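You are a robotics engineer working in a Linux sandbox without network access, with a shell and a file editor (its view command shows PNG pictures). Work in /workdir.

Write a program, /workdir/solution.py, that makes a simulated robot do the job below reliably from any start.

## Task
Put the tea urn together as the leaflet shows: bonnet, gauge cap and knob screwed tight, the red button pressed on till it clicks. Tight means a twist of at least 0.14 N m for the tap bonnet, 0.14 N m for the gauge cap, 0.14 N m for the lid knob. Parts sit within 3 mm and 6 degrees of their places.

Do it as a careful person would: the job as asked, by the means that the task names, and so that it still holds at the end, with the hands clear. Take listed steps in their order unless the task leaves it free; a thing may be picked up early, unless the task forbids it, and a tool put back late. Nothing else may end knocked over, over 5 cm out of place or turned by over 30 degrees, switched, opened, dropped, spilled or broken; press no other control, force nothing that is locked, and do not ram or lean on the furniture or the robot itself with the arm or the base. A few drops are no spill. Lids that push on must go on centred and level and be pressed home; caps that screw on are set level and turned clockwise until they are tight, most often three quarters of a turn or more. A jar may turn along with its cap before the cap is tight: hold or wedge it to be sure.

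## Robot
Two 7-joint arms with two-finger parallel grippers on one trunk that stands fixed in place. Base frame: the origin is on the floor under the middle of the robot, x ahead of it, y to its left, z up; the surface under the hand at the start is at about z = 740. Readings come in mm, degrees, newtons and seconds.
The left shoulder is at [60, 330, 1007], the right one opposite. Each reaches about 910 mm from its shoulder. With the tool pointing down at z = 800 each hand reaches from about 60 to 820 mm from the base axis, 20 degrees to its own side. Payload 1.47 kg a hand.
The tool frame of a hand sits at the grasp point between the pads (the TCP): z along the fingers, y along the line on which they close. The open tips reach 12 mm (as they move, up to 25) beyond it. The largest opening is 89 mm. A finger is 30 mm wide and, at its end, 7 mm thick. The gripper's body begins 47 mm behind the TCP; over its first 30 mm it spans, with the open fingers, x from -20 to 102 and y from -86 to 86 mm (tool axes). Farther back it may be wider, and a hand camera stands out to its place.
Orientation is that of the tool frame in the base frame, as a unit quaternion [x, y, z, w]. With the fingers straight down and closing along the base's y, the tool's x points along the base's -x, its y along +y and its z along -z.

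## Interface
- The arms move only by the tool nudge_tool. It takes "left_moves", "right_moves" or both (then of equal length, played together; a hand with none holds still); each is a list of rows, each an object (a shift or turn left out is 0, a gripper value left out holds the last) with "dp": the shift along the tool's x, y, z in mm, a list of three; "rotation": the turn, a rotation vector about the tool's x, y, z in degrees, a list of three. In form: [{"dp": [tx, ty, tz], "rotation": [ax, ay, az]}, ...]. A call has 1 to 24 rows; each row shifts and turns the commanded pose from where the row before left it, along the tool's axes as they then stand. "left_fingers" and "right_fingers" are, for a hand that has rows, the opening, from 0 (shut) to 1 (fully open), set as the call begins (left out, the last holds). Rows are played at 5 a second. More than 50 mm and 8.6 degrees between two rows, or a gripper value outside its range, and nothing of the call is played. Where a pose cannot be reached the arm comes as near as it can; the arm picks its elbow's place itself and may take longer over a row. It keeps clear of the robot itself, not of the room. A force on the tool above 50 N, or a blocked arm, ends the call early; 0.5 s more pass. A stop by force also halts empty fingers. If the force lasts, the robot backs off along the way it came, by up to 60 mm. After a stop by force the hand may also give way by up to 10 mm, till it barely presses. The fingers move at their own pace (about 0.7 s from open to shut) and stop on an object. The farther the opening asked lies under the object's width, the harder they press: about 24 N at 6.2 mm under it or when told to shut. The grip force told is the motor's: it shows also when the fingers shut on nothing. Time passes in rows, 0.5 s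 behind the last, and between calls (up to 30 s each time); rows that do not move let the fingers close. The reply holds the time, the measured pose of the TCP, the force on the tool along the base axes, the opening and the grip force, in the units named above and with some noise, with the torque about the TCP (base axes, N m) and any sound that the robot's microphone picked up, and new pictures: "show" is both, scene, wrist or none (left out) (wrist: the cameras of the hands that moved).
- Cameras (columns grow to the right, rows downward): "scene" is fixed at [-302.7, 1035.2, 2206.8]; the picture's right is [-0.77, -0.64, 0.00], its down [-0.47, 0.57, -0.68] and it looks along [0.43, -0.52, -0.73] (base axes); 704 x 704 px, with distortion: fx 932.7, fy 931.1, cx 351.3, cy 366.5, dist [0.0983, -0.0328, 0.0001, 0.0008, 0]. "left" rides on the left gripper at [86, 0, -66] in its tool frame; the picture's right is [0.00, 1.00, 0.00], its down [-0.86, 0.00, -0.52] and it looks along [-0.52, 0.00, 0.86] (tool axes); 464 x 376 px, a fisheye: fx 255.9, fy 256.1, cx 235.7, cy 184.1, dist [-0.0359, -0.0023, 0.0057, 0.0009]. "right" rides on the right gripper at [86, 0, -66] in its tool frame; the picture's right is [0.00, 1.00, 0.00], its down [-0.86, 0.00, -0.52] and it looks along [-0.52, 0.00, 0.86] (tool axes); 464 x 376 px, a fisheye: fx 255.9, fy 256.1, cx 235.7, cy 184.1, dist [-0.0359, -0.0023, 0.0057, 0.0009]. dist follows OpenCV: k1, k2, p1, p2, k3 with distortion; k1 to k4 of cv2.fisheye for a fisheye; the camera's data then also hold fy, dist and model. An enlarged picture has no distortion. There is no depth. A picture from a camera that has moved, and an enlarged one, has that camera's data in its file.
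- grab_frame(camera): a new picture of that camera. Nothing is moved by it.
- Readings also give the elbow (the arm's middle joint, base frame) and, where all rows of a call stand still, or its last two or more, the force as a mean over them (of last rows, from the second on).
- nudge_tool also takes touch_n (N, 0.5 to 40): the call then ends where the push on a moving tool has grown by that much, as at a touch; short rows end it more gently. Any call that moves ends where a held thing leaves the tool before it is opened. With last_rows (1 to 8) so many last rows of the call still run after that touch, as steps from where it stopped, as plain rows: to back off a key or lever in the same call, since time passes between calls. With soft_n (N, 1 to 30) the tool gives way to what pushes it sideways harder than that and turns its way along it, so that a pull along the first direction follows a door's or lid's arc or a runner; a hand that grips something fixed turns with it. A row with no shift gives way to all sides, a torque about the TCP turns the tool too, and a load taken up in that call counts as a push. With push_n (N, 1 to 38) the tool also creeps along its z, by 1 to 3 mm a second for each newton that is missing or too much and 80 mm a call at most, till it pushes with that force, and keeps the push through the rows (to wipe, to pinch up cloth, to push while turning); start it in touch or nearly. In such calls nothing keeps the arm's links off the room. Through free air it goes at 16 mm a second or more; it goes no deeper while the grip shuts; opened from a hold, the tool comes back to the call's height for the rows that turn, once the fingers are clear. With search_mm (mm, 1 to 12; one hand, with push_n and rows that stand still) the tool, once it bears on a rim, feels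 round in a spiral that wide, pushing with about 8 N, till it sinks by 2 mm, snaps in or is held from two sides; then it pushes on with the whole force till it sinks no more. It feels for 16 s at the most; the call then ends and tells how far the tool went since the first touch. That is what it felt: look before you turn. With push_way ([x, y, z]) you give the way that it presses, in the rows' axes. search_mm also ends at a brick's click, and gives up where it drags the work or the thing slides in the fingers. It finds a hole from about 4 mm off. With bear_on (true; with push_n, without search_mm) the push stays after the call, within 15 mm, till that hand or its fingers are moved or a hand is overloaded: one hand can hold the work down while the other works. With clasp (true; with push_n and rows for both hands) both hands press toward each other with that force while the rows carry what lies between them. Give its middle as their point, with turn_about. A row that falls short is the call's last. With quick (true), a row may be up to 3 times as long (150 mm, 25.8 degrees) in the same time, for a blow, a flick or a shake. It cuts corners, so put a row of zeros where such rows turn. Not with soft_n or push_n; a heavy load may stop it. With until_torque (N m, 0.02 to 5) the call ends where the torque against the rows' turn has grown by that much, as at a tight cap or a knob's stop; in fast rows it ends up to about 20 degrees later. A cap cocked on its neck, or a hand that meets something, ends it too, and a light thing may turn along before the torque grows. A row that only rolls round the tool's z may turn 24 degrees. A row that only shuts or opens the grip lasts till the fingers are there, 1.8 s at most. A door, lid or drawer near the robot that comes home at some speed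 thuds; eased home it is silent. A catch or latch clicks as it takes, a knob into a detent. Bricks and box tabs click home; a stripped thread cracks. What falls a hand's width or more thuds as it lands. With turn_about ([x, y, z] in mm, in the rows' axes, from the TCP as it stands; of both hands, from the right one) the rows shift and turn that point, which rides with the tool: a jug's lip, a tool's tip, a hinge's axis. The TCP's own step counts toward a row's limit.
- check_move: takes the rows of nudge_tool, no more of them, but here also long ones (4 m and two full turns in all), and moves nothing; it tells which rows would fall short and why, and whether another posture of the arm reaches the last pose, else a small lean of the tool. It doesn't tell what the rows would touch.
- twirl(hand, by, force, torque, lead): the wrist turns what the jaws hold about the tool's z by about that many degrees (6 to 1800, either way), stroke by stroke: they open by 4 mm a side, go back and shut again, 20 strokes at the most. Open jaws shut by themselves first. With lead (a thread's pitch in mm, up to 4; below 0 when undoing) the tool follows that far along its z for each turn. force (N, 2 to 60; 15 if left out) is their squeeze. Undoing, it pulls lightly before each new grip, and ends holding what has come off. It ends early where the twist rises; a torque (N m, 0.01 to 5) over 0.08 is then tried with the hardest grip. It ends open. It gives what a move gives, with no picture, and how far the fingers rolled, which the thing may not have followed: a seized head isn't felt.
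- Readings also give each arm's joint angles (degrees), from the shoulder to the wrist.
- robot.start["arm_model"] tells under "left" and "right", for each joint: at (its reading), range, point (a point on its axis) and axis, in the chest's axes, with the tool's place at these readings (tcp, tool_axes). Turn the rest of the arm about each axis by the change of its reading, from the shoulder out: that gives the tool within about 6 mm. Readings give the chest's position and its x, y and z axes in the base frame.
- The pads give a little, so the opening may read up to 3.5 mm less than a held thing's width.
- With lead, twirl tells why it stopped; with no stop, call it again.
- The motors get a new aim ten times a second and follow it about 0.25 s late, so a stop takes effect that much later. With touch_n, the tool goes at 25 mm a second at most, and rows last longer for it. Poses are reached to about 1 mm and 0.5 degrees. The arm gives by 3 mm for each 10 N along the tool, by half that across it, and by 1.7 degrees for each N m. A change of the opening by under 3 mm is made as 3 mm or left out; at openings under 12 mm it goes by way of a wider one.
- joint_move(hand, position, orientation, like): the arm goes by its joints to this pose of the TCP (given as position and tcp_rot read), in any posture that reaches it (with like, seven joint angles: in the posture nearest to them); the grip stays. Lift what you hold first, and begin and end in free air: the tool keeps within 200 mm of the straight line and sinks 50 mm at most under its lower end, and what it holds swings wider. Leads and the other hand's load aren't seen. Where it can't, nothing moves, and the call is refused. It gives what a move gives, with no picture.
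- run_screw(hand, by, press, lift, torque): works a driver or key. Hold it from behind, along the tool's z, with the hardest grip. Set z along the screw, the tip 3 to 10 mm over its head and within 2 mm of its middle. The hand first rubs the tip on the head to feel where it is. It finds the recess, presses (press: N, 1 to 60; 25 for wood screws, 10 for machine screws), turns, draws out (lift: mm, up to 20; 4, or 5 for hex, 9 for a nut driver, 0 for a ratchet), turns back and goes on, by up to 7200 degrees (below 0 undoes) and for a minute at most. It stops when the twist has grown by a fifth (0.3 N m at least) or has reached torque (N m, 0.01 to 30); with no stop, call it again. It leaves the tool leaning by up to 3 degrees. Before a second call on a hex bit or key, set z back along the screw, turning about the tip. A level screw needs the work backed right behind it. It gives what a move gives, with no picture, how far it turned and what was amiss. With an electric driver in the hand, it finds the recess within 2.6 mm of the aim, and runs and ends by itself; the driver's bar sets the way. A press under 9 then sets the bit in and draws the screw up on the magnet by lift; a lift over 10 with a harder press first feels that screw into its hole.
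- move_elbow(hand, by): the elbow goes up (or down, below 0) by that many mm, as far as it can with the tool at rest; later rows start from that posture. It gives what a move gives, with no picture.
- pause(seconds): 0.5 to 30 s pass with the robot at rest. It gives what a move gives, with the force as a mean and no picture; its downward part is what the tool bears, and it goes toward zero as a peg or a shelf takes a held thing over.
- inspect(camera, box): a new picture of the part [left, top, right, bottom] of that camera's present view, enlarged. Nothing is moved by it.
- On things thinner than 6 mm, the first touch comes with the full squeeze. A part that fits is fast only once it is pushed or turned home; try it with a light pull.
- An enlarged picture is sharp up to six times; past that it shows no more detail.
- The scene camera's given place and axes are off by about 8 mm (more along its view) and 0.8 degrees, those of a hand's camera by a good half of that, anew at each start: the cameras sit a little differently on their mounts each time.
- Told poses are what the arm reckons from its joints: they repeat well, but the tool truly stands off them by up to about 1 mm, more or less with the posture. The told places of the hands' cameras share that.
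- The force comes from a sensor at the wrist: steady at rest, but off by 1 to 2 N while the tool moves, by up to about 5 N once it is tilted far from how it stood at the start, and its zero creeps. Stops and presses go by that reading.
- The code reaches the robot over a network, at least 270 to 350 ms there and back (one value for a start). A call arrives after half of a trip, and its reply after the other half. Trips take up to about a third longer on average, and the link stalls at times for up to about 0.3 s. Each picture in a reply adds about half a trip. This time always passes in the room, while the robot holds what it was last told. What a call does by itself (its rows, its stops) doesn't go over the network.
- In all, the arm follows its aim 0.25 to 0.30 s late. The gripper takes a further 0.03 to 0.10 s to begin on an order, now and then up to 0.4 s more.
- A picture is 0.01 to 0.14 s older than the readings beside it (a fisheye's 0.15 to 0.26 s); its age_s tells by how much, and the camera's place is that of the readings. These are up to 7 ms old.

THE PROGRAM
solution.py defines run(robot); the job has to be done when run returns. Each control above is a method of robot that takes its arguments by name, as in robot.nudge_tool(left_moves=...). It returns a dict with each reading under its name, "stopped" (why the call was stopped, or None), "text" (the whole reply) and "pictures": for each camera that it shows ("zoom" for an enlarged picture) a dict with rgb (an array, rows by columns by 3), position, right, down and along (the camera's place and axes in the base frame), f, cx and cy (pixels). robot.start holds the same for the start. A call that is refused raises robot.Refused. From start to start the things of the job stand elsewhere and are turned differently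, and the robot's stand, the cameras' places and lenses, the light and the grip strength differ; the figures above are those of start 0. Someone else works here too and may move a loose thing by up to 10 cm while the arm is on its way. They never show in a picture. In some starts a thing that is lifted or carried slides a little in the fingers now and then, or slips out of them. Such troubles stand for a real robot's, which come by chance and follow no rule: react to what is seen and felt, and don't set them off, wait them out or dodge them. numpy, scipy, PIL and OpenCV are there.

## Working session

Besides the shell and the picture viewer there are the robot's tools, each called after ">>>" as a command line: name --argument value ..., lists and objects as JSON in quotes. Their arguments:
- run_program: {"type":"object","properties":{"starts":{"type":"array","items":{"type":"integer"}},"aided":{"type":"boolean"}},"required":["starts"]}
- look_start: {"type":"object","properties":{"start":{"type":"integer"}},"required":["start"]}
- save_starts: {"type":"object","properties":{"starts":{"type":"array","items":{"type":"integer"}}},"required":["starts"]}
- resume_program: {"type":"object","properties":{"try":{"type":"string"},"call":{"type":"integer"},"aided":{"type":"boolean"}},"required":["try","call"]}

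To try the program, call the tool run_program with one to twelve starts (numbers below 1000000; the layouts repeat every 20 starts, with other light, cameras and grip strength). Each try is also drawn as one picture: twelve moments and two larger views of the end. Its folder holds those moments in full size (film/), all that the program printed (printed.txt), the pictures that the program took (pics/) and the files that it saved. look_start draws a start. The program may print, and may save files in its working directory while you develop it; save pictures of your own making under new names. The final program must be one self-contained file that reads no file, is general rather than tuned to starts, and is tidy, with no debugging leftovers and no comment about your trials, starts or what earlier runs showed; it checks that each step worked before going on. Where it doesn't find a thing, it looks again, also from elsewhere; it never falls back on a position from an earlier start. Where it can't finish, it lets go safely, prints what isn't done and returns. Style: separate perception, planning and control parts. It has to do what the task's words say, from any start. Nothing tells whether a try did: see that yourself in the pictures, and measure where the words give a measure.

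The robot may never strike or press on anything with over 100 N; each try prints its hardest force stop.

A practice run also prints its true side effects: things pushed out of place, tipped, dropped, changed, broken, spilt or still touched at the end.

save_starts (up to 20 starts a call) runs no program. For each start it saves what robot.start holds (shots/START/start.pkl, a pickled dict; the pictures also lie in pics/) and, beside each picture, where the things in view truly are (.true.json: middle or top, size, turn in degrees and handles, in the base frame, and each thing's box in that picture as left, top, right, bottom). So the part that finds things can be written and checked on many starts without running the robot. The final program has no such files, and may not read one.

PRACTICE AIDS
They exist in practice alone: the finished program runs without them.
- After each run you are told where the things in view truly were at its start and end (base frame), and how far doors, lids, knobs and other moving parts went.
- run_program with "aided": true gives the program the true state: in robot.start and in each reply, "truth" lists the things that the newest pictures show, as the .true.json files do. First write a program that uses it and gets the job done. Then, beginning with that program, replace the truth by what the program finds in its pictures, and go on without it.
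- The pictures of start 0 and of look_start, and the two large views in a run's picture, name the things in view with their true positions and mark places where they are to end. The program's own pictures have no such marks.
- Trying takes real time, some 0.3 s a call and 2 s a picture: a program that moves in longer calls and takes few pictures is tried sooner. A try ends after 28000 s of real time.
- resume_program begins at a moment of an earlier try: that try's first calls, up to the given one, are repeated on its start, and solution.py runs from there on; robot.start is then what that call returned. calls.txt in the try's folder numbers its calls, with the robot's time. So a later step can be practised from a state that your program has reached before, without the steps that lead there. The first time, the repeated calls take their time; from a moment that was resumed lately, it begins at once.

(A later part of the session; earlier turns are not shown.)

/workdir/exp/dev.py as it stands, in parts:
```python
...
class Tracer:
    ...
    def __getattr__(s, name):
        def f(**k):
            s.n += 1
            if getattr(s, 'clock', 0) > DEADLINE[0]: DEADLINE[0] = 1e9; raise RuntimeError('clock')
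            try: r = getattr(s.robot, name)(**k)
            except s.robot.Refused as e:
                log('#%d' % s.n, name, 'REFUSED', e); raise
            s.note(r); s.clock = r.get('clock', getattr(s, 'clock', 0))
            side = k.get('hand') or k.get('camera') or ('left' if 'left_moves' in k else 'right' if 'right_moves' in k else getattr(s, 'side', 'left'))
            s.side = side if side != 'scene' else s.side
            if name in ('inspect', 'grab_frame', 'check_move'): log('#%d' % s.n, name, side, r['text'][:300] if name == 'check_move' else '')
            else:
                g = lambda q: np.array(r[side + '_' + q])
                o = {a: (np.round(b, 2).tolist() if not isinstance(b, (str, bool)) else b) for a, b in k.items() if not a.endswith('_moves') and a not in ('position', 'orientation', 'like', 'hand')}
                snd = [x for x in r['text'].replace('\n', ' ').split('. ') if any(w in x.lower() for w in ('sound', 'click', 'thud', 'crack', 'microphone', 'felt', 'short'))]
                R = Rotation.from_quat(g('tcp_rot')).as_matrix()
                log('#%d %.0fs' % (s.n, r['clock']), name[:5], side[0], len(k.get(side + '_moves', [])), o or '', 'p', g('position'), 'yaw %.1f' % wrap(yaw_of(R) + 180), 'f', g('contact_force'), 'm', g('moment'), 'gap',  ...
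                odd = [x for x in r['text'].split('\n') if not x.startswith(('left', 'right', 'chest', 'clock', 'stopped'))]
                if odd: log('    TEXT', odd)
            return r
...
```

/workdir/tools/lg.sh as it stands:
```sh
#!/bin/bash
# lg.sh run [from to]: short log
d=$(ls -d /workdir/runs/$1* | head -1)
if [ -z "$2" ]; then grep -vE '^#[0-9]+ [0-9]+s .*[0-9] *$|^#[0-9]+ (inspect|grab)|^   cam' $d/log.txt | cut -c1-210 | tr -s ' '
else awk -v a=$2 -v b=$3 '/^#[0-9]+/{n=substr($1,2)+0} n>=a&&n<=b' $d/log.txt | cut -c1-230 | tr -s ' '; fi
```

```bash
cd /workdir && grep -h "carried" runs/024_*/log.txt | sed -E 's/.*\] None \[/[/; s/.*None None \[/N[/' | awk '{print}' | python3 -c "
import sys,re,numpy as np
R=[]
for l in sys.stdin:
    v=re.findall(r'-?\d+\.?\d*',l)
    if len(v)==7 and not l.startswith('N'): R.append([float(a) for a in v])
R=np.array(R); print(len(R)); np.set_printoptions(precision=0,suppress=True); print(np.percentile(abs(R),[50,75,90,95,100],axis=0))
"; grep -c "carried None" runs/024_*/log.txt; grep -n "50 N\|above 50\|force on the tool" runs/024_start{22,29,31}/log.txt | cut -c1-330
```

```text
133
[[ 12.   0.  15.   0.   4.   1.   2.]
 [ 24.   3.  29.   1.  12.   5.   8.]
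 [ 36.  10.  39.   2.  28.  10.  21.]
 [ 47.  17.  56.   4.  50.  16.  41.]
 [128.  73. 122.  66. 186. 170. 173.]]
runs/024_start20/log.txt:0
runs/024_start21/log.txt:0
runs/024_start22/log.txt:1
runs/024_start23/log.txt:2
runs/024_start24/log.txt:0
runs/024_start25/log.txt:0
runs/024_start26/log.txt:1
runs/024_start27/log.txt:0
runs/024_start28/log.txt:0
runs/024_start29/log.txt:1
runs/024_start30/log.txt:0
runs/024_start31/log.txt:1
runs/024_start22/log.txt:319:   set down [342.02 242.01 740.91] stopped in row 4 (left hand): the force on the tool changed by as much as was asked; the commanded pose now lies on the row's line, as far along as the tool got [0.2 0.3 0.7]
runs/024_start22/log.txt:412:   set down [ 392.16 -105.79  754.53] stopped in row 3 (left hand): the force on the tool changed by as much as was asked; the commanded pose now lies on the row's line, as far along as the tool got [0.7 0.1 1.1]
runs/024_start22/log.txt:456:   set down [378.52 -96.38 743.54] stopped in row 3 (left hand): the force on the tool changed by as much as was asked; the commanded pose now lies on the row's line, as far along as the tool got [1.  0.7 1.3]
runs/024_start22/log.txt:519:#374 821s nudge r 5 {'right_fingers': 0.38} p [ 602.8  -54.7 1012.1] yaw 132.4 f [-1.5  0.8  0. ] m [-0.12 -0.21 -0.04] gap 49.5 0.6 STOP in row 3 (right hand): the force on the tool passed its limit at 50 N (the readings are fr
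runs/024_start22/log.txt:520:    TEXT ['stops so far: 1, the hardest at 50 N']
runs/024_start22/log.txt:521:TROUBLE red tap button the right hand was stopped: stopped in row 3 (right hand): the force on the tool passed its limit at 50 N (the readings are from after the stop); the commanded pose is now the measured one
runs/024_start22/log.txt:524:    TEXT ['stops so far: 1, the hardest at 50 N']
runs/024_start22/log.txt:526:    TEXT ['stops so far: 1, the hardest at 50 N']
runs/024_start22/log.txt:528:    TEXT ['stops so far: 1, the hardest at 50 N']
runs/024_start22/log.txt:530:    TEXT ['stops so far: 1, the hardest at 50 N']
runs/024_start22/log.txt:532:    TEXT ['stops so far: 1, the hardest at 50 N']
runs/024_start22/log.txt:534:    TEXT ['stops so far: 1, the hardest at 50 N']
runs/024_start22/log.txt:536:    TEXT ['stops so far: 1, the hardest at 50 N']
runs/024_start22/log.txt:538:    TEXT ['stops so far: 1, the hardest at 50 N']
runs/024_start22/log.txt:540:    TEXT ['stops so far: 1, the hardest at 50 N']
runs/024_start22/log.txt:542:    TEXT ['stops so far: 1, the hardest at 50 N']
runs/024_start22/log.txt:544:    TEXT ['stops so far: 1, the hardest at 50 N']
runs/024_start22/log.txt:546:    TEXT ['stops so far: 1, the hardest at 50 N']
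runs/024_start22/log.txt:549:    TEXT ['stops so far: 1, the hardest at 50 N']
runs/024_start22/log.txt:551:    TEXT ['stops so far: 1, the hardest at 50 N']
runs/024_start22/log.txt:553:    TEXT ['stops so far: 1, the hardest at 50 N']
runs/024_start22/log.txt:556:    TEXT ['stops so far: 1, the hardest at 50 N']
runs/024_start22/log.txt:558:    TEXT ['stops so far: 1, the hardest at 50 N']
runs/024_start22/log.txt:559:   set down [ 314.32 -177.73  751.05] stopped in row 4 (right hand): the force on the tool changed by as much as was asked; the commanded pose now lies on the row's line, as far along as the tool got [-1.1  0.5  0.3]
runs/024_start22/log.txt:561:    TEXT ['stops so far: 1, the hardest at 50 N']
runs/024_start22/log.txt:563:    TEXT ['stops so far: 1, the hardest at 50 N']
runs/024_start22/log.txt:565:    TEXT ['stops so far: 1, the hardest at 50 N']
runs/024_start22/log.txt:567:    TEXT ['stops so far: 1, the hardest at 50 N']
runs/024_start22/log.txt:569:    TEXT ['stops so far: 1, the hardest at 50 N']
runs/024_start22/log.txt:571:    TEXT ['stops so far: 1, the hardest at 50 N']
runs/024_start22/log.txt:573:    TEXT ['stops so far: 1, the hardest at 50 N']
runs/024_start22/log.txt:576:    TEXT ['stops so far: 1, the hardest at 50 N']
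runs/024_start22/log.txt:578:    TEXT ['stops so far: 1, the hardest at 50 N']
runs/024_start22/log.txt:580:    TEXT ['stops so far: 1, the hardest at 50 N']
runs/024_start22/log.txt:582:    TEXT ['stops so far: 1, the hardest at 50 N']
runs/024_start22/log.txt:585:    TEXT ['stops so far: 1, the hardest at 50 N']
runs/024_start22/log.txt:587:    TEXT ['stops so far: 1, the hardest at 50 N']
runs/024_start22/log.txt:589:    TEXT ['stops so far: 1, the hardest at 50 N']
runs/024_start22/log.txt:591:    TEXT ['stops so far: 1, the hardest at 50 N']
runs/024_start22/log.txt:602:    TEXT ['stops so far: 1, the hardest at 50 N']
runs/024_start22/log.txt:604:    TEXT ['stops so far: 1, the hardest at 50 N']
runs/024_start22/log.txt:606:    TEXT ['stops so far: 1, the hardest at 50 N']
runs/024_start22/log.txt:608:    TEXT ['stops so far: 1, the hardest at 50 N']
runs/024_start22/log.txt:610:    TEXT ['stops so far: 1, the hardest at 50 N']
runs/024_start22/log.txt:613:    TEXT ['stops so far: 1, the hardest at 50 N']
runs/024_start22/log.txt:615:    TEXT ['stops so far: 1, the hardest at 50 N']
runs/024_start22/log.txt:618:    TEXT ['stops so far: 1, the hardest at 50 N']
runs/024_start22/log.txt:620:    TEXT ['stops so far: 1, the hardest at 50 N']
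runs/024_start22/log.txt:621:   set down [ 321.72 -183.68  746.68] stopped in row 4 (right hand): the force on the tool changed by as much as was asked; the commanded pose now lies on the row's line, as far along as the tool got [-0.4  0.3  0.1]
runs/024_start22/log.txt:623:    TEXT ['stops so far: 1, the hardest at 50 N']
runs/024_start22/log.txt:625:    TEXT ['stops so far: 1, the hardest at 50 N']
runs/024_start22/log.txt:627:    TEXT ['stops so far: 1, the hardest at 50 N']
runs/024_start22/log.txt:629:    TEXT ['stops so far: 1, the hardest at 50 N']
runs/024_start22/log.txt:631:    TEXT ['stops so far: 1, the hardest at 50 N']
runs/024_start22/log.txt:633:    TEXT ['stops so far: 1, the hardest at 50 N']
runs/024_start22/log.txt:635:    TEXT ['stops so far: 1, the hardest at 50 N']
runs/024_start22/log.txt:637:    TEXT ['stops so far: 1, the hardest at 50 N']
runs/024_start22/log.txt:640:    TEXT ['stops so far: 1, the hardest at 50 N']
runs/024_start22/log.txt:642:    TEXT ['stops so far: 1, the hardest at 50 N']
runs/024_start22/log.txt:644:    TEXT ['stops so far: 1, the hardest at 50 N']
runs/024_start22/log.txt:646:    TEXT ['stops so far: 1, the hardest at 50 N']
runs/024_start22/log.txt:649:    TEXT ['stops so far: 1, the hardest at 50 N']
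runs/024_start22/log.txt:651:    TEXT ['stops so far: 1, the hardest at 50 N']
runs/024_start22/log.txt:653:    TEXT ['stops so far: 1, the hardest at 50 N']
runs/024_start22/log.txt:655:    TEXT ['stops so far: 1, the hardest at 50 N']
runs/024_start22/log.txt:671:    TEXT ['stops so far: 1, the hardest at 50 N']
runs/024_start22/log.txt:673:    TEXT ['stops so far: 1, the hardest at 50 N']
runs/024_start22/log.txt:675:    TEXT ['stops so far: 1, the hardest at 50 N']
runs/024_start22/log.txt:677:    TEXT ['stops so far: 1, the hardest at 50 N']
runs/024_start22/log.txt:679:    TEXT ['stops so far: 1, the hardest at 50 N']
runs/024_start22/log.txt:681:    TEXT ['stops so far: 1, the hardest at 50 N']
runs/024_start22/log.txt:683:    TEXT ['stops so far: 1, the hardest at 50 N']
runs/024_start22/log.txt:686:    TEXT ['stops so far: 1, the hardest at 50 N']
runs/024_start22/log.txt:688:    TEXT ['stops so far: 1, the hardest at 50 N']
runs/024_start22/log.txt:691:    TEXT ['stops so far: 1, the hardest at 50 N']
runs/024_start22/log.txt:694:    TEXT ['stops so far: 1, the hardest at 50 N']
runs/024_start22/log.txt:696:    TEXT ['stops so far: 1, the hardest at 50 N']
runs/024_start22/log.txt:698:    TEXT ['stops so far: 1, the hardest at 50 N']
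runs/024_start22/log.txt:700:    TEXT ['stops so far: 2, the hardest at 50 N']
runs/024_start22/log.txt:707:    TEXT ['stops so far: 2, the hardest at 50 N']
runs/024_start22/log.txt:709:    TEXT ['stops so far: 2, the hardest at 50 N']
runs/024_start22/log.txt:711:    TEXT ['stops so far: 2, the hardest at 50 N']
runs/024_start22/log.txt:713:    TEXT ['stops so far: 2, the hardest at 50 N']
runs/024_start22/log.txt:718:    TEXT ['stops so far: 2, the hardest at 50 N']
runs/024_start22/log.txt:720:    TEXT ['stops so far: 2, the hardest at 50 N']
runs/024_start22/log.txt:723:    TEXT ['stops so far: 2, the hardest at 50 N']
runs/024_start22/log.txt:725:    TEXT ['stops so far: 2, the hardest at 50 N']
runs/024_start22/log.txt:740:    TEXT ['stops so far: 2, the hardest at 50 N']
runs/024_start22/log.txt:745:    TEXT ['stops so far: 2, the hardest at 50 N']
runs/024_start22/log.txt:747:    TEXT ['stops so far: 2, the hardest at 50 N']
runs/024_start22/log.txt:749:    TEXT ['stops so far: 2, the hardest at 50 N']
runs/024_start22/log.txt:751:    TEXT ['stops so far: 2, the hardest at 50 N']
runs/024_start22/log.txt:756:    TEXT ['stops so far: 2, the hardest at 50 N']
runs/024_start22/log.txt:758:    TEXT ['stops so far: 2, the hardest at 50 N']
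runs/024_start22/log.txt:761:    TEXT ['stops so far: 2, the hardest at 50 N']
runs/024_start22/log.txt:763:    TEXT ['stops so far: 2, the hardest at 50 N']
runs/024_start22/log.txt:765:    TEXT ['stops so far: 2, the hardest at 50 N']
runs/024_start22/log.txt:768:    TEXT ['stops so far: 2, the hardest at 50 N']
runs/024_start22/log.txt:770:    TEXT ['stops so far: 2, the hardest at 50 N']
runs/024_start22/log.txt:772:    TEXT ['stops so far: 2, the hardest at 50 N']
runs/024_start22/log.txt:776:    TEXT ['stops so far: 2, the hardest at 50 N']
runs/024_start22/log.txt:778:    TEXT ['stops so far: 2, the hardest at 50 N']
runs/024_start22/log.txt:780:    TEXT ['stops so far: 2, the hardest at 50 N']
runs/024_start22/log.txt:782:    TEXT ['stops so far: 2, the hardest at 50 N']
runs/024_start22/log.txt:784:    TEXT ['stops so far: 2, the hardest at 50 N']
runs/024_start22/log.txt:786:    TEXT ['stops so far: 2, the hardest at 50 N']
runs/024_start22/log.txt:788:    TEXT ['stops so far: 2, the hardest at 50 N']
runs/024_start22/log.txt:790:    TEXT ['stops so far: 2, the hardest at 50 N']
runs/024_start22/log.txt:792:    TEXT ['stops so far: 2, the hardest at 50 N']
runs/024_start22/log.txt:794:    TEXT ['stops so far: 2, the hardest at 50 N']
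runs/024_start22/log.txt:796:    TEXT ['stops so far: 2, the hardest at 50 N']
runs/024_start22/log.txt:798:    TEXT ['stops so far: 2, the hardest at 50 N']
runs/024_start22/log.txt:801:    TEXT ['stops so far: 2, the hardest at 50 N']
runs/024_start22/log.txt:803:    TEXT ['stops so far: 2, the hardest at 50 N']
runs/024_start22/log.txt:805:    TEXT ['stops so far: 2, the hardest at 50 N']
runs/024_start22/log.txt:807:    TEXT ['stops so far: 2, the hardest at 50 N']
runs/024_start22/log.txt:809:    TEXT ['stops so far: 2, the hardest at 50 N']
runs/024_start22/log.txt:811:    TEXT ['stops so far: 2, the hardest at 50 N']
runs/024_start22/log.txt:813:    TEXT ['stops so far: 2, the hardest at 50 N']
runs/024_start22/log.txt:815:    TEXT ['stops so far: 2, the hardest at 50 N']
runs/024_start22/log.txt:817:    TEXT ['stops so far: 2, the hardest at 50 N']
runs/024_start22/log.txt:819:    TEXT ['stops so far: 2, the hardest at 50 N']
runs/024_start22/log.txt:821:    TEXT ['stops so far: 2, the hardest at 50 N']
runs/024_start22/log.txt:823:    TEXT ['stops so far: 2, the hardest at 50 N']
runs/024_start22/log.txt:825:    TEXT ['stops so far: 2, the hardest at 50 N']
runs/024_start22/log.txt:827:    TEXT ['stops so far: 2, the hardest at 50 N']
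runs/024_start22/log.txt:829:    TEXT ['stops so far: 2, the hardest at 50 N']
runs/024_start22/log.txt:831:    TEXT ['stops so far: 2, the hardest at 50 N']
runs/024_start22/log.txt:833:    TEXT ['stops so far: 2, the hardest at 50 N']
runs/024_start22/log.txt:835:    TEXT ['stops so far: 2, the hardest at 50 N']
runs/024_start22/log.txt:837:    TEXT ['stops so far: 2, the hardest at 50 N']
runs/024_start22/log.txt:839:    TEXT ['stops so far: 2, the hardest at 50 N']
runs/024_start22/log.txt:841:    TEXT ['stops so far: 2, the hardest at 50 N']
runs/024_start22/log.txt:844:    TEXT ['stops so far: 2, the hardest at 50 N']
runs/024_start22/log.txt:846:    TEXT ['stops so far: 2, the hardest at 50 N']
runs/024_start22/log.txt:848:    TEXT ['stops so far: 2, the hardest at 50 N']
runs/024_start22/log.txt:850:    TEXT ['stops so far: 2, the hardest at 50 N']
runs/024_start22/log.txt:852:    TEXT ['stops so far: 2, the hardest at 50 N']
runs/024_start22/log.txt:854:    TEXT ['stops so far: 2, the hardest at 50 N']
runs/024_start22/log.txt:856:    TEXT ['stops so far: 2, the hardest at 50 N']
runs/024_start22/log.txt:858:    TEXT ['stops so far: 2, the hardest at 50 N']
runs/024_start22/log.txt:860:    TEXT ['stops so far: 2, the hardest at 50 N']
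runs/024_start22/log.txt:862:    TEXT ['stops so far: 2, the hardest at 50 N']
runs/024_start22/log.txt:864:    TEXT ['stops so far: 2, the hardest at 50 N']
runs/024_start22/log.txt:866:    TEXT ['stops so far: 2, the hardest at 50 N']
runs/024_start22/log.txt:868:    TEXT ['stops so far: 2, the hardest at 50 N']
runs/024_start22/log.txt:870:    TEXT ['stops so far: 2, the hardest at 50 N']
runs/024_start22/log.txt:872:    TEXT ['stops so far: 2, the hardest at 50 N']
runs/024_start22/log.txt:874:    TEXT ['stops so far: 2, the hardest at 50 N']
runs/024_start22/log.txt:876:    TEXT ['stops so far: 2, the hardest at 50 N']
runs/024_start22/log.txt:878:    TEXT ['stops so far: 2, the hardest at 50 N']
runs/024_start22/log.txt:880:    TEXT ['stops so far: 2, the hardest at 50 N']
runs/024_start22/log.txt:894:    TEXT ['stops so far: 2, the hardest at 50 N']
runs/024_start22/log.txt:896:    TEXT ['stops so far: 2, the hardest at 50 N']
runs/024_start22/log.txt:898:    TEXT ['stops so far: 2, the hardest at 50 N']
runs/024_start22/log.txt:900:    TEXT ['stops so far: 2, the hardest at 50 N']
runs/024_start22/log.txt:902:    TEXT ['stops so far: 2, the hardest at 50 N']
runs/024_start22/log.txt:904:    TEXT ['stops so far: 2, the hardest at 50 N']
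runs/024_start22/log.txt:906:    TEXT ['stops so far: 2, the hardest at 50 N']
runs/024_start22/log.txt:908:    TEXT ['stops so far: 2, the hardest at 50 N']
runs/024_start22/log.txt:910:    TEXT ['stops so far: 2, the hardest at 50 N']
runs/024_start22/log.txt:912:    TEXT ['stops so far: 2, the hardest at 50 N']
runs/024_start22/log.txt:914:    TEXT ['stops so far: 2, the hardest at 50 N']
runs/024_start22/log.txt:916:    TEXT ['stops so far: 2, the hardest at 50 N']
runs/024_start22/log.txt:918:    TEXT ['stops so far: 2, the hardest at 50 N']
runs/024_start22/log.txt:921:    TEXT ['stops so far: 2, the hardest at 50 N']
runs/024_start22/log.txt:923:    TEXT ['stops so far: 2, the hardest at 50 N']
runs/024_start22/log.txt:925:    TEXT ['stops so far: 2, the hardest at 50 N']
runs/024_start22/log.txt:928:    TEXT ['stops so far: 2, the hardest at 50 N']
< truncated lines 188-256 >
...og.txt:816:    TEXT ['stops so far: 1, the hardest at 50 N']
runs/024_start29/log.txt:819:    TEXT ['stops so far: 1, the hardest at 50 N']
runs/024_start29/log.txt:821:    TEXT ['stops so far: 1, the hardest at 50 N']
runs/024_start29/log.txt:823:    TEXT ['stops so far: 1, the hardest at 50 N']
runs/024_start29/log.txt:825:    TEXT ['stops so far: 1, the hardest at 50 N']
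runs/024_start29/log.txt:843:    TEXT ['stops so far: 1, the hardest at 50 N']
runs/024_start29/log.txt:845:    TEXT ['stops so far: 1, the hardest at 50 N']
runs/024_start31/log.txt:292:   set down [277.11 133.47 761.39] stopped in row 3 (right hand): the force on the tool changed by as much as was asked; the commanded pose now lies on the row's line, as far along as the tool got [0.7 0.3 0.2]
runs/024_start31/log.txt:334:   set down [278.44 138.07 744.4 ] stopped in row 3 (right hand): the force on the tool changed by as much as was asked; the commanded pose now lies on the row's line, as far along as the tool got [0.3 0.7 0.6]
runs/024_start31/log.txt:399:#300 637s nudge r 5 {'right_fingers': 1.0} p [ 592.3 -202.4  936.7] yaw -119.7 f [ 0.   0.1 -0.4] m [-0.01  0.    0.  ] gap 88.8 0.1 STOP in row 5 (right hand): the force on the tool passed its limit at 50 N (the readings are fr
runs/024_start31/log.txt:400:    TEXT ['stops so far: 1, the hardest at 50 N']
runs/024_start31/log.txt:420:<run_path>.Trouble: the right hand was stopped: stopped in row 5 (right hand): the force on the tool passed its limit at 50 N (the readings are from after the stop); the commanded pose is now the measured one
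runs/024_start31/log.txt:426:    TEXT ['stops so far: 1, the hardest at 50 N']
runs/024_start31/log.txt:428:    TEXT ['stops so far: 1, the hardest at 50 N']
runs/024_start31/log.txt:430:    TEXT ['stops so far: 1, the hardest at 50 N']
runs/024_start31/log.txt:435:    TEXT ['stops so far: 1, the hardest at 50 N']
runs/024_start31/log.txt:437:    TEXT ['stops so far: 1, the hardest at 50 N']
runs/024_start31/log.txt:440:    TEXT ['stops so far: 1, the hardest at 50 N']
runs/024_start31/log.txt:443:    TEXT ['stops so far: 1, the hardest at 50 N']
runs/024_start31/log.txt:445:    TEXT ['stops so far: 1, the hardest at 50 N']
runs/024_start31/log.txt:447:    TEXT ['stops so far: 1, the hardest at 50 N']
runs/024_start31/log.txt:449:    TEXT ['stops so far: 1, the hardest at 50 N']
runs/024_start31/log.txt:451:    TEXT ['stops so far: 1, the hardest at 50 N']
runs/024_start31/log.txt:453:    TEXT ['stops so far: 1, the hardest at 50 N']
runs/024_start31/log.txt:455:    TEXT ['stops so far: 1, the hardest at 50 N']
runs/024_start31/log.txt:457:    TEXT ['stops so far: 1, the hardest at 50 N']
runs/024_start31/log.txt:459:    TEXT ['stops so far: 1, the hardest at 50 N']
runs/024_start31/log.txt:461:    TEXT ['stops so far: 1, the hardest at 50 N']
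runs/024_start31/log.txt:463:    TEXT ['stops so far: 1, the hardest at 50 N']
runs/024_start31/log.txt:465:    TEXT ['stops so far: 1, the hardest at 50 N']
runs/024_start31/log.txt:467:    TEXT ['stops so far: 1, the hardest at 50 N']
runs/024_start31/log.txt:469:    TEXT ['stops so far: 1, the hardest at 50 N']
runs/024_start31/log.txt:471:    TEXT ['stops so far: 1, the hardest at 50 N']
runs/024_start31/log.txt:475:    TEXT ['stops so far: 1, the hardest at 50 N']
runs/024_start31/log.txt:477:    TEXT ['stops so far: 1, the hardest at 50 N']
runs/024_start31/log.txt:479:    TEXT ['stops so far: 1, the hardest at 50 N']
runs/024_start31/log.txt:481:    TEXT ['stops so far: 1, the hardest at 50 N']
runs/024_start31/log.txt:483:    TEXT ['stops so far: 1, the hardest at 50 N']
runs/024_start31/log.txt:485:    TEXT ['stops so far: 1, the hardest at 50 N']
runs/024_start31/log.txt:487:    TEXT ['stops so far: 1, the hardest at 50 N']
runs/024_start31/log.txt:489:    TEXT ['stops so far: 1, the hardest at 50 N']
runs/024_start31/log.txt:491:    TEXT ['stops so far: 1, the hardest at 50 N']
runs/024_start31/log.txt:493:    TEXT ['stops so far: 1, the hardest at 50 N']
runs/024_start31/log.txt:495:    TEXT ['stops so far: 1, the hardest at 50 N']
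runs/024_start31/log.txt:498:    TEXT ['stops so far: 1, the hardest at 50 N']
runs/024_start31/log.txt:500:    TEXT ['stops so far: 1, the hardest at 50 N']
runs/024_start31/log.txt:502:    TEXT ['stops so far: 1, the hardest at 50 N']
runs/024_start31/log.txt:504:    TEXT ['stops so far: 1, the hardest at 50 N']
runs/024_start31/log.txt:507:    TEXT ['stops so far: 1, the hardest at 50 N']
runs/024_start31/log.txt:509:    TEXT ['stops so far: 1, the hardest at 50 N']
runs/024_start31/log.txt:511:    TEXT ['stops so far: 1, the hardest at 50 N']
runs/024_start31/log.txt:513:    TEXT ['stops so far: 1, the hardest at 50 N']
runs/024_start31/log.txt:524:    TEXT ['stops so far: 1, the hardest at 50 N']
runs/024_start31/log.txt:526:    TEXT ['stops so far: 1, the hardest at 50 N']
runs/024_start31/log.txt:528:    TEXT ['stops so far: 1, the hardest at 50 N']
runs/024_start31/log.txt:530:    TEXT ['stops so far: 1, the hardest at 50 N']
runs/024_start31/log.txt:532:    TEXT ['stops so far: 1, the hardest at 50 N']
runs/024_start31/log.txt:534:    TEXT ['stops so far: 1, the hardest at 50 N']
runs/024_start31/log.txt:537:    TEXT ['stops so far: 1, the hardest at 50 N']
runs/024_start31/log.txt:539:    TEXT ['stops so far: 1, the hardest at 50 N']
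runs/024_start31/log.txt:541:    TEXT ['stops so far: 1, the hardest at 50 N']
runs/024_start31/log.txt:544:    TEXT ['stops so far: 1, the hardest at 50 N']
runs/024_start31/log.txt:546:    TEXT ['stops so far: 1, the hardest at 50 N']
runs/024_start31/log.txt:547:   set down [379.78 474.06 755.77] stopped in row 3 (left hand): the force on the tool changed by as much as was asked; the commanded pose now lies on the row's line, as far along as the tool got [ 0.6  0.  -0.3]
runs/024_start31/log.txt:549:    TEXT ['stops so far: 1, the hardest at 50 N']
runs/024_start31/log.txt:551:    TEXT ['stops so far: 1, the hardest at 50 N']
runs/024_start31/log.txt:553:    TEXT ['stops so far: 1, the hardest at 50 N']
runs/024_start31/log.txt:555:    TEXT ['stops so far: 1, the hardest at 50 N']
runs/024_start31/log.txt:557:    TEXT ['stops so far: 1, the hardest at 50 N']
runs/024_start31/log.txt:559:    TEXT ['stops so far: 1, the hardest at 50 N']
runs/024_start31/log.txt:561:    TEXT ['stops so far: 1, the hardest at 50 N']
runs/024_start31/log.txt:563:    TEXT ['stops so far: 1, the hardest at 50 N']
runs/024_start31/log.txt:566:    TEXT ['stops so far: 1, the hardest at 50 N']
runs/024_start31/log.txt:568:    TEXT ['stops so far: 1, the hardest at 50 N']
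runs/024_start31/log.txt:570:    TEXT ['stops so far: 1, the hardest at 50 N']
runs/024_start31/log.txt:572:    TEXT ['stops so far: 1, the hardest at 50 N']
runs/024_start31/log.txt:575:    TEXT ['stops so far: 1, the hardest at 50 N']
runs/024_start31/log.txt:577:    TEXT ['stops so far: 1, the hardest at 50 N']
runs/024_start31/log.txt:579:    TEXT ['stops so far: 1, the hardest at 50 N']
runs/024_start31/log.txt:581:    TEXT ['stops so far: 1, the hardest at 50 N']
runs/024_start31/log.txt:592:    TEXT ['stops so far: 1, the hardest at 50 N']
runs/024_start31/log.txt:594:    TEXT ['stops so far: 1, the hardest at 50 N']
runs/024_start31/log.txt:596:    TEXT ['stops so far: 1, the hardest at 50 N']
runs/024_start31/log.txt:598:    TEXT ['stops so far: 1, the hardest at 50 N']
runs/024_start31/log.txt:600:    TEXT ['stops so far: 1, the hardest at 50 N']
runs/024_start31/log.txt:603:    TEXT ['stops so far: 1, the hardest at 50 N']
runs/024_start31/log.txt:605:    TEXT ['stops so far: 1, the hardest at 50 N']
runs/024_start31/log.txt:608:    TEXT ['stops so far: 1, the hardest at 50 N']
runs/024_start31/log.txt:610:    TEXT ['stops so far: 1, the hardest at 50 N']
runs/024_start31/log.txt:611:   set down [380.28 462.66 744.06] stopped in row 4 (left hand): the force on the tool changed by as much as was asked; the commanded pose now lies on the row's line, as far along as the tool got [1.1 0.3 0. ]
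runs/024_start31/log.txt:613:    TEXT ['stops so far: 1, the hardest at 50 N']
runs/024_start31/log.txt:615:    TEXT ['stops so far: 1, the hardest at 50 N']
runs/024_start31/log.txt:617:    TEXT ['stops so far: 1, the hardest at 50 N']
runs/024_start31/log.txt:619:    TEXT ['stops so far: 1, the hardest at 50 N']
runs/024_start31/log.txt:621:    TEXT ['stops so far: 1, the hardest at 50 N']
runs/024_start31/log.txt:623:    TEXT ['stops so far: 1, the hardest at 50 N']
runs/024_start31/log.txt:625:    TEXT ['stops so far: 1, the hardest at 50 N']
runs/024_start31/log.txt:627:    TEXT ['stops so far: 1, the hardest at 50 N']
runs/024_start31/log.txt:629:    TEXT ['stops so far: 1, the hardest at 50 N']
runs/024_start31/log.txt:631:    TEXT ['stops so far: 1, the hardest at 50 N']
runs/024_start31/log.txt:634:    TEXT ['stops so far: 1, the hardest at 50 N']
runs/024_start31/log.txt:636:    TEXT ['stops so far: 1, the hardest at 50 N']
runs/024_start31/log.txt:638:    TEXT ['stops so far: 1, the hardest at 50 N']
runs/024_start31/log.txt:640:    TEXT ['stops so far: 1, the hardest at 50 N']
runs/024_start31/log.txt:643:    TEXT ['stops so far: 1, the hardest at 50 N']
runs/024_start31/log.txt:645:    TEXT ['stops so far: 1, the hardest at 50 N']
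runs/024_start31/log.txt:647:    TEXT ['stops so far: 1, the hardest at 50 N']
runs/024_start31/log.txt:649:    TEXT ['stops so far: 1, the hardest at 50 N']
runs/024_start31/log.txt:662:    TEXT ['stops so far: 1, the hardest at 50 N']
runs/024_start31/log.txt:664:    TEXT ['stops so far: 1, the hardest at 50 N']
runs/024_start31/log.txt:666:    TEXT ['stops so far: 1, the hardest at 50 N']
runs/024_start31/log.txt:668:    TEXT ['stops so far: 1, the hardest at 50 N']
runs/024_start31/log.txt:673:    TEXT ['stops so far: 1, the hardest at 50 N']
runs/024_start31/log.txt:675:    TEXT ['stops so far: 1, the hardest at 50 N']
runs/024_start31/log.txt:678:    TEXT ['stops so far: 1, the hardest at 50 N']
runs/024_start31/log.txt:680:    TEXT ['stops so far: 1, the hardest at 50 N']
runs/024_start31/log.txt:683:    TEXT ['heard: thud', 'stops so far: 1, the hardest at 50 N']
runs/024_start31/log.txt:685:    TEXT ['stops so far: 1, the hardest at 50 N']
runs/024_start31/log.txt:687:    TEXT ['stops so far: 1, the hardest at 50 N']
runs/024_start31/log.txt:691:    TEXT ['stops so far: 1, the hardest at 50 N']
runs/024_start31/log.txt:693:    TEXT ['stops so far: 1, the hardest at 50 N']
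runs/024_start31/log.txt:695:    TEXT ['stops so far: 1, the hardest at 50 N']
runs/024_start31/log.txt:697:    TEXT ['stops so far: 1, the hardest at 50 N']
runs/024_start31/log.txt:700:    TEXT ['stops so far: 1, the hardest at 50 N']
runs/024_start31/log.txt:702:    TEXT ['stops so far: 1, the hardest at 50 N']
runs/024_start31/log.txt:704:    TEXT ['stops so far: 1, the hardest at 50 N']
runs/024_start31/log.txt:706:    TEXT ['stops so far: 1, the hardest at 50 N']
runs/024_start31/log.txt:709:    TEXT ['stops so far: 1, the hardest at 50 N']
runs/024_start31/log.txt:711:    TEXT ['stops so far: 1, the hardest at 50 N']
runs/024_start31/log.txt:713:    TEXT ['stops so far: 1, the hardest at 50 N']
runs/024_start31/log.txt:715:    TEXT ['stops so far: 1, the hardest at 50 N']
runs/024_start31/log.txt:746:    TEXT ['stops so far: 1, the hardest at 50 N']
runs/024_start31/log.txt:748:    TEXT ['stops so far: 1, the hardest at 50 N']
runs/024_start31/log.txt:750:    TEXT ['stops so far: 1, the hardest at 50 N']
runs/024_start31/log.txt:752:    TEXT ['stops so far: 1, the hardest at 50 N']
runs/024_start31/log.txt:754:    TEXT ['stops so far: 1, the hardest at 50 N']
runs/024_start31/log.txt:757:    TEXT ['stops so far: 1, the hardest at 50 N']
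runs/024_start31/log.txt:759:    TEXT ['stops so far: 1, the hardest at 50 N']
runs/024_start31/log.txt:761:    TEXT ['stops so far: 1, the hardest at 50 N']
runs/024_start31/log.txt:764:    TEXT ['stops so far: 1, the hardest at 50 N']
runs/024_start31/log.txt:766:    TEXT ['stops so far: 1, the hardest at 50 N']
runs/024_start31/log.txt:767:   set down [ 317.97 -314.05  758.45] stopped in row 3 (right hand): the force on the tool changed by as much as was asked; the commanded pose now lies on the row's line, as far along as the tool got [-0.9  0.2  1. ]
runs/024_start31/log.txt:769:    TEXT ['stops so far: 1, the hardest at 50 N']
runs/024_start31/log.txt:771:    TEXT ['stops so far: 1, the hardest at 50 N']
runs/024_start31/log.txt:773:    TEXT ['stops so far: 1, the hardest at 50 N']
runs/024_start31/log.txt:775:    TEXT ['stops so far: 1, the hardest at 50 N']
runs/024_start31/log.txt:777:    TEXT ['stops so far: 1, the hardest at 50 N']
runs/024_start31/log.txt:779:    TEXT ['stops so far: 1, the hardest at 50 N']
runs/024_start31/log.txt:781:    TEXT ['stops so far: 1, the hardest at 50 N']
runs/024_start31/log.txt:784:    TEXT ['stops so far: 1, the hardest at 50 N']
runs/024_start31/log.txt:786:    TEXT ['stops so far: 1, the hardest at 50 N']
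runs/024_start31/log.txt:788:    TEXT ['stops so far: 1, the hardest at 50 N']
runs/024_start31/log.txt:790:    TEXT ['stops so far: 1, the hardest at 50 N']
runs/024_start31/log.txt:793:    TEXT ['stops so far: 1, the hardest at 50 N']
runs/024_start31/log.txt:795:    TEXT ['stops so far: 1, the hardest at 50 N']
runs/024_start31/log.txt:797:    TEXT ['stops so far: 1, the hardest at 50 N']
runs/024_start31/log.txt:799:    TEXT ['stops so far: 1, the hardest at 50 N']
runs/024_start31/log.txt:830:    TEXT ['stops so far: 1, the hardest at 50 N']
runs/024_start31/log.txt:832:    TEXT ['stops so far: 1, the hardest at 50 N']
runs/024_start31/log.txt:834:    TEXT ['stops so far: 1, the hardest at 50 N']
runs/024_start31/log.txt:836:    TEXT ['stops so far: 1, the hardest at 50 N']
runs/024_start31/log.txt:838:    TEXT ['stops so far: 1, the hardest at 50 N']
runs/024_start31/log.txt:840:    TEXT ['stops so far: 1, the hardest at 50 N']
runs/024_start31/log.txt:843:    TEXT ['stops so far: 1, the hardest at 50 N']
runs/024_start31/log.txt:845:    TEXT ['stops so far: 1, the hardest at 50 N']
runs/024_start31/log.txt:847:    TEXT ['stops so far: 1, the hardest at 50 N']
runs/024_start31/log.txt:850:    TEXT ['stops so far: 1, the hardest at 50 N']
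runs/024_start31/log.txt:862:    TEXT ['stops so far: 1, the hardest at 50 N']
runs/024_start31/log.txt:864:    TEXT ['stops so far: 1, the hardest at 50 N']
runs/024_start31/log.txt:866:    TEXT ['stops so far: 1, the hardest at 50 N']
runs/024_start31/log.txt:868:    TEXT ['stops so far: 1, the hardest at 50 N']
runs/024_start31/log.txt:871:    TEXT ['stops so far: 1, the hardest at 50 N']
runs/024_start31/log.txt:874:    TEXT ['stops so far: 1, the hardest at 50 N']
runs/024_start31/log.txt:876:    TEXT ['stops so far: 1, the hardest at 50 N']
runs/024_start31/log.txt:883:    TEXT ['stops so far: 1, the hardest at 50 N']
```

```bash
cd /workdir && sed -i "/TEXT \['stops so far/d" runs/024_*/log.txt && sed -i "s/'clock', 'stopped'))\]/'clock', 'stopped', 'stops so far'))]/" exp/dev.py && grep -c "stops so far" exp/dev.py; sed -i 's/stopped in row [0-9]* (\(left\|right\) hand): the force on the tool changed by as much as was asked; the commanded pose now lies on the row.s line, as far along as the tool got/touch/' runs/024_*/log.txt
for s in 22 29 31; do echo == $s; grep -E "^#.*STOP" runs/024_start$s/log.txt | grep -v "touch" | cut -c1-260 | head -5; done; tools/lg.sh 024_start22 366 375 | cut -c1-200 | grep -v lying | head -30;
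```

```text
1
== 22
#374 821s nudge r 5 {'right_fingers': 0.38} p [ 602.8  -54.7 1012.1] yaw 132.4 f [-1.5  0.8  0. ] m [-0.12 -0.21 -0.04] gap 49.5 0.6 STOP in row 3 (right hand): the force on the tool passed its limit at 50 N (the readings are fr
#451 1013s nudge l 6  p [307.   20.6 833.4] yaw 119.8 f [0.7 0.4 0. ] m [-0.01  0.06 -0.08] gap 32.7 0.0 STOP in row 2 (left hand): the arm was blocked (arm near the robot's body); the commanded pose 
#460 1033s nudge l 24  p [679.  446.4 933.4] yaw -157.0 f [ 0.6 -0.1 -0.3] m [0.04 0.12 0.03] gap 0.0 19.8 STOP in row 6 (left hand): the held thing left the tool; the commanded pose is now the measured
== 29
#463 1045s nudge r 5 {'right_fingers': 1.0} p [ 381.1 -158.3  939.2] yaw -60.0 f [-2.1 -0.5  1.9] m [ 0.03 -0.25  0.  ] gap 88.9 0.3 STOP in row 5 (right hand): the force on the tool passed its limit at 50 N (the readings are fr
== 31
#300 637s nudge r 5 {'right_fingers': 1.0} p [ 592.3 -202.4  936.7] yaw -119.7 f [ 0.   0.1 -0.4] m [-0.01  0.    0.  ] gap 88.8 0.1 STOP in row 5 (right hand): the force on the tool passed its limit at 50 N (the readings are fr
#366 grab_frame right 
DROPPED red tap button h 35 [603.0, -55.0, 751.0] tilt 90 age 0 urn [ 42.82 -105.75 11. ]
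#367 801s nudge r 5 p [ 454.8 -95.1 1062.7] yaw -160.4 f [-0.4 0.4 -1.1] m [-0.01 -0.14 -0.06] gap 51.5 0.0 
#368 804s joint r 0 p [ 629.1 -92.1 1062.8] yaw 119.9 f [-0.7 0.7 -0.5] m [-0.07 -0.08 -0.02] gap 51.5 0.1 
#369 806s nudge r 6 {'right_fingers': 1.0} p [628.6 -91.6 829.8] yaw 119.9 f [-0.8 0.4 -0.6] m [-0.03 -0.08 -0.03] gap 88.4 0.0 
#370 808s pause r 0 {'seconds': 0.5} p [628.8 -91.6 830.3] yaw 119.9 f [-0.7 0.6 -0.4] m [-0.06 -0.07 -0.02] gap 88.8 0.0 
#371 inspect right 
 found red tap button [602.37 -55.13 752.49] tilt 90 low 1.7 sup 1.00
 TRUTH examined red tap button [603.0, -55.0, 751.0] z [735.0, 766.0] tilt 90 yaw 161.0 age 0
plan red tap button right pitch 20 -> 20 yaw 133 -> -137 risk 18 cost 30 tilt 90 ('to', array([ 313.32, -177.92, 750.73]), 90)
#372 818s nudge r 5 p [ 628.6 -92. 1052.3] yaw 119.8 f [-0.4 0.5 -1.5] m [ 0. 0. -0.01] gap 88.8 0.0 
#373 819s joint r 0 p [ 603.3 -55.6 1051.8] yaw 132.6 f [-0.5 0.5 -0.1] m [-0.06 -0.06 -0.01] gap 88.8 0.1 
#374 821s nudge r 5 {'right_fingers': 0.38} p [ 602.8 -54.7 1012.1] yaw 132.4 f [-1.5 0.8 0. ] m [-0.12 -0.21 -0.04] gap 49.5 0.6 STOP in row 3 (right hand): the force on the tool passed its limit at 
TROUBLE red tap button the right hand was stopped: stopped in row 3 (right hand): the force on the tool passed its limit at 50 N (the readings are from after the stop); the commanded pose is now the m
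plan red tap button right pitch 20 -> 20 yaw 133 -> -137 risk 18 cost 30 tilt 90 ('to', array([ 313.32, -177.92, 750.73]), 90)
#375 828s nudge r 2 p [ 603.8 -56. 1061.8] yaw 132.5 f [-0.6 0.5 -0.3] m [-0.07 -0.07 0. ] gap 49.2 0.1 
```

```bash
cd /workdir && tools/lg.sh 024_start29 455 464 | grep -vE "lying|File|\^\^|^ *(raise|self|return|job|elif|if )" | cut -c1-190 | head -20; grep -E "^cal" runs/024_start29/log.txt | head -2; tools/lg.sh 024_start31 292 301 | grep -vE "lying|File|\^\^|^ *(raise|self|return|job|elif|if )" | cut -c1-190 | head -20;  grep -E "^cal" runs/024_start31/log.txt | head -2
```

```text
#455 1029s nudge r 14 p [ 379.6 -123.4 803.6] yaw 173.1 f [ 0.2 0.5 -0.5] m [-0.12 0.01 -0.09] gap 22.0 27.7 
 carried ['60', '115', '178', '217', '236', '269', '285', '35'] None [ 7.39 0.36 -7.1 -0.26 0.44 0.54 -0.24]
#456 1030s nudge r 1 {'right_fingers': 0.59} p [ 379.9 -123.4 803.9] yaw 173.6 f [ 0.5 0.8 -0.2] m [-0.15 0.06 -0.11] gap 51.9 0.1 
#457 1033s pause r 0 {'seconds': 2} p [ 379.9 -123.4 803.9] yaw 173.6 f [0.4 0.9 0.1] m [-0.16 0.06 -0.11] gap 51.9 0.1 
#458 1035s nudge r 5 p [ 379.6 -123.8 874.3] yaw 173.2 f [0.2 1. 0. ] m [-0.18 0.03 -0.12] gap 51.9 0.0 
#459 grab_frame right 
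DROPPED red tap button h 35 [385.0, -159.0, 751.0] tilt 90 age 0 urn [ -75.12 -159.54 11. ]
#460 1038s nudge r 5 p [ 379.7 -123.5 1061.6] yaw 173.2 f [ 0.3 1.2 -0.1] m [-0.2 0.02 -0.13] gap 51.9 0.2 
#461 1040s joint r 0 p [ 386.3 -154.5 1068.1] yaw -124.8 f [0.2 0.9 0.1] m [-0.19 0.04 -0.07] gap 51.9 0.0 
#462 1043s joint r 0 p [ 382. -158.6 1058. ] yaw -59.8 f [ 0.3 1. -0.1] m [-0.19 0.04 -0.01] gap 51.9 0.1 
#463 1045s nudge r 5 {'right_fingers': 1.0} p [ 381.1 -158.3 939.2] yaw -60.0 f [-2.1 -0.5 1.9] m [ 0.03 -0.25 0. ] gap 88.9 0.3 STOP in row 5 (right hand): the force on the tool passed its 
 TRUTH examined red tap button [385.0, -159.0, 751.0] z [735.0, 766.0] tilt 90 yaw -100.0 age 0
Traceback (most recent call last):
<run_path>.Trouble: the right hand was stopped: stopped in row 5 (right hand): the force on the tool passed its limit at 50 N (the readings are from after the stop); the commanded pose is no

RESULT red tap button FAIL the right hand was stopped: st
=== state 463 drip grid cpu 199
plan drip grid left pitch 28 -> 28 yaw -108 -> 0 risk 9 cost 27 tilt 0 final
#464 1046s nudge r 3 p [ 382.5 -158.1 1046.9] yaw -60.0 f [ 0.6 1.3 -0.1] m [-0.22 0.08 -0.01] gap 88.9 0.0 
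cal [6.58 5.99 3.43] [-0.05 -0.04 -0.24] [459.77   0.75 740.  ] 0.24386599711402174 0.8795801401138306
cal [3.29 7.01 0.88] [-0.31  0.23 -0.12] [459.87   0.61 740.  ] -0.024712783503477748 0.8677269220352173
#292 625s nudge r 1 p [ 612.8 -223.1 946.6] yaw 131.0 f [ 0.3 -0.4 0. ] m [0.06 0.05 0.01] gap 37.6 0.1 
#293 626s nudge r 1 p [ 613.2 -223.2 973.9] yaw 130.9 f [ 0.5 0. -1.3] m [0.13 0.14 0.05] gap 37.6 0.1 
#294 627s nudge r 1 p [ 598.1 -219.7 1002.2] yaw 130.8 f [ 0.1 -0.4 -0.9] m [ 0.11 0.09 -0.01] gap 37.6 0.0 
#295 628s nudge r 1 p [ 598.2 -219.1 1031.4] yaw 131.0 f [ 0.3 0. -0.9] m [0.1 0.1 0.02] gap 37.6 0.0 
#296 630s nudge r 1 p [ 583.8 -215.9 1059.2] yaw 131.0 f [ 0.2 -0.1 -0.6] m [0.08 0.06 0. ] gap 37.6 0.0 
#297 631s nudge r 1 p [ 584.3 -216.1 1086.8] yaw 130.7 f [ 0.4 0.1 -1. ] m [0.09 0.12 0.05] gap 37.6 0.2 
#298 633s joint r 0 p [ 597. -192.7 1070.2] yaw -177.6 f [ 0.3 0.3 -0.5] m [0. 0.06 0.03] gap 37.6 0.0 
#299 635s joint r 0 p [ 589.6 -201.3 1059.4] yaw -119.8 f [-0.2 0.4 -0.4] m [-0.04 -0.01 0. ] gap 37.6 0.0 
#300 637s nudge r 5 {'right_fingers': 1.0} p [ 592.3 -202.4 936.7] yaw -119.7 f [ 0. 0.1 -0.4] m [-0.01 0. 0. ] gap 88.8 0.1 STOP in row 5 (right hand): the force on the tool passed its limi
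 TRUTH examined tap plunger [592.0, -199.0, 763.0] z [740.0, 786.0] tilt 0 yaw -68.0 age 0
Traceback (most recent call last):
<run_path>.Trouble: the right hand was stopped: stopped in row 5 (right hand): the force on the tool passed its limit at 50 N (the readings are from after the stop); the commanded pose is no

RESULT tap plunger FAIL the right hand was stopped: st
=== state 300 gauge cap cpu 71
plan gauge cap right pitch 0 -> 0 yaw -165 -> -160 risk 2 cost 4 tilt 0 final
#301 640s nudge r 3 p [ 591. -202.7 1047.6] yaw -119.8 f [ 0.1 0.3 -0.8] m [-0.04 0.04 0. ] gap 88.8 0.0 
cal [-5.41 -0.38 -6.85] [ 0.22  0.22 -0.02] [509.68 -49.61 740.  ] 0.2131834109283098 0.8946689963340759
cal [ 0.66 -4.42 -3.01] [0.01 0.33 0.07] [509.84 -50.04 740.  ] 0.27808147051312626 0.8419913053512573
```

```bash
cd /workdir && F='lying|File|\^\^|^ *(raise|self|return|job|elif|if |try|for |plan =|t = )'; tools/lg.sh 024_start20 268 286 | grep -vE "$F" | cut -c1-175 | head -34; echo; grep -n -E "TROUBLE|carried|^plan" runs/024_start29/log.txt | head -12 | cut -c1-200
```

```text
#268 inspect right 
 found gauge cap [ 640.44 -422.58 754.65] tilt 180 low 0.6 sup 1.00
 TRUTH examined gauge cap [640.0, -423.0, 754.0] z [740.0, 768.0] tilt 180 yaw -32.0 age 0
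plan gauge cap right pitch 55 -> 35 yaw -179 -> 60 risk 3 cost 22 tilt 180 ('to', array([ 673.05, -132.04, 755.63]), 90)
#269 546s nudge r 5 p [ 635.8 -425.5 1046.9] yaw 60.3 f [ 0.3 0. -0.5] m [0.02 0. 0. ] gap 88.8 0.1 
#270 550s joint r 0 p [ 689.4 -337.8 1077.3] yaw 130.9 f [ 0.5 0.9 -0.1] m [-0.11 0. -0.09] gap 88.8 0.1 
#271 553s joint r 0 p [ 625.9 -423.4 1055.4] yaw -179.1 f [0.7 1.5 0.2] m [-0.14 0.05 -0.22] gap 88.8 0.1 
#272 555s nudge r 5 {'right_fingers': 0.46} p [ 626.3 -422.6 830.8] yaw -179.2 f [0.6 1.5 0. ] m [-0.15 0.02 -0.22] gap 40.7 0.1 
#273 559s nudge r 18 {'touch_n': 4.0} p [ 626.1 -423.4 771.2] yaw -179.3 f [0.7 1.3 0.3] m [-0.13 0.05 -0.2 ] gap 40.7 0.1 
#274 560s nudge r 1 {'right_fingers': 0.0} p [ 626.1 -423.3 770.8] yaw -179.2 f [0.6 1.4 0.2] m [-0.13 0.04 -0.21] gap 30.0 27.8 
 gap 30.0 27.8 [0.6 1.4 0.2]
#275 562s nudge r 4 p [ 626.4 -422.6 830.7] yaw -179.2 f [ 0.7 1.6 -0.4] m [-0.15 -0.01 -0.23] gap 30.0 28.1 
#276 568s nudge r 24 p [ 680.7 -241.6 888.2] yaw 80.1 f [0.2 0.6 0.2] m [-0.1 0.02 -0.07] gap 30.0 27.8 
#277 570s nudge r 9 p [ 670.6 -134.6 829.8] yaw 60.4 f [ 0.1 0.6 -0.3] m [-0.05 -0.04 -0.07] gap 30.0 28.3 
 carried ['60', '60', '70', '139', '197', '195', '82', '61'] None [ -29.83 33.49 54.2 -44.46 96.75 -75.44 -127.6 ]
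#278 576s nudge r 24 {'touch_n': 4.0} p [ 671.9 -135.2 769.7] yaw 60.4 f [-0.1 0.5 0.5] m [-0.04 -0.05 -0.08] gap 30.0 27.3 STOP in row 24 (right hand): touch; 's line, as far
#279 578s nudge r 3 {'touch_n': 4.0} p [ 671.9 -135.4 769.7] yaw 60.4 f [-0.1 0.5 0.5] m [-0.05 -0.05 -0.07] gap 30.0 28.2 STOP in row 3 (right hand): touch; 's line, as far a
 set down [ 673.44 -132.96 755.33] touch [-0.1 0.5 0.5]
#280 579s nudge r 1 {'right_fingers': 0.39} p [ 671.9 -135.4 769.6] yaw 60.4 f [ 0. 0.7 -0.1] m [-0.06 -0.05 -0.08] gap 34.9 0.1 
#281 580s nudge r 1 {'right_fingers': 0.47} p [ 671.9 -135.3 769.7] yaw 60.4 f [0.1 0.7 0. ] m [-0.07 -0.03 -0.08] gap 42.0 0.1 
#282 582s nudge r 5 p [ 671.4 -135.8 830. ] yaw 60.5 f [ 0.1 1. -0.3] m [-0.09 -0.05 -0.09] gap 42.0 0.2 
#283 584s nudge r 6 p [ 671.2 -135.2 988.8] yaw 60.2 f [-0.2 0.5 0.4] m [-0.08 -0.05 -0.09] gap 42.0 0.1 
#284 586s pause r 0 {'seconds': 0.5} p [ 671.1 -135.4 988.3] yaw 60.2 f [0. 0.7 0.1] m [-0.09 -0.05 -0.09] gap 42.0 0.0 
#285 587s nudge r 2 p [ 670.5 -135.5 992.3] yaw 60.3 f [0.1 0.7 0.1] m [-0.07 -0.03 -0.07] gap 42.0 0.1 
#286 588s pause r 0 {'seconds': 0.5} p [ 670.4 -135.5 992.3] yaw 60.3 f [0.3 0.7 0.1] m [-0.07 -0.01 -0.06] gap 42.0 0.1 

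92:plan gauge tube right pitch 0 -> 0 yaw 174 -> -160 risk 2 cost 4 tilt 0 final
104:   carried ['60', '60', '60', '60'] None [-2.54  0.1   2.6  -0.22 -0.58  0.4   0.14]
204:plan gauge tube right pitch 45 -> 45 yaw 176 -> 130 risk 4 cost 24 tilt 90 final
215:   carried ['60', '60', '60', '60', '60', '60', '60', '61', '162', '272'] None [ -14.48   52.13   73.6   -65.5   115.08 -169.72 -145.8 ]
222:TROUBLE gauge tube the right hand can't reach its pose
225:   carried ['106', '60', '60', '60', '60', '60', '60'] None [  -3.21    4.31   28.6    -5.99  185.95  -10.86 -168.56]
280:plan gauge tube right pitch 0 -> 0 yaw 176 -> 86 risk 2 cost 7 tilt 90 ('to', array([625.57, -62.7 , 745.72]), 90)
287:TROUBLE gauge tube the fingers don't hold the gauge tube: they stand at 0.0 mm
291:plan lid knob right pitch 0 -> 0 yaw -165 -> -140 risk 2 cost 4 tilt 0 final
306:   carried ['58', '60', '122', '217', '275', '295', '275', '275', '275', '295', '275', '232', '35'] None [-17.95   2.04  22.1   -1.02  -8.78   6.02   5.23]
335:   carried ['173', '256', '275', '295', '275', '275', '295', '295', '256', '197', '82', '60', '50'] None [ 11.96   1.59 -17.1   -0.96  13.97   1.67  -7.58]
344:plan tap plunger left pitch 10 -> 10 yaw 150 -> 25 risk 3 cost 12 tilt 0 final
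```

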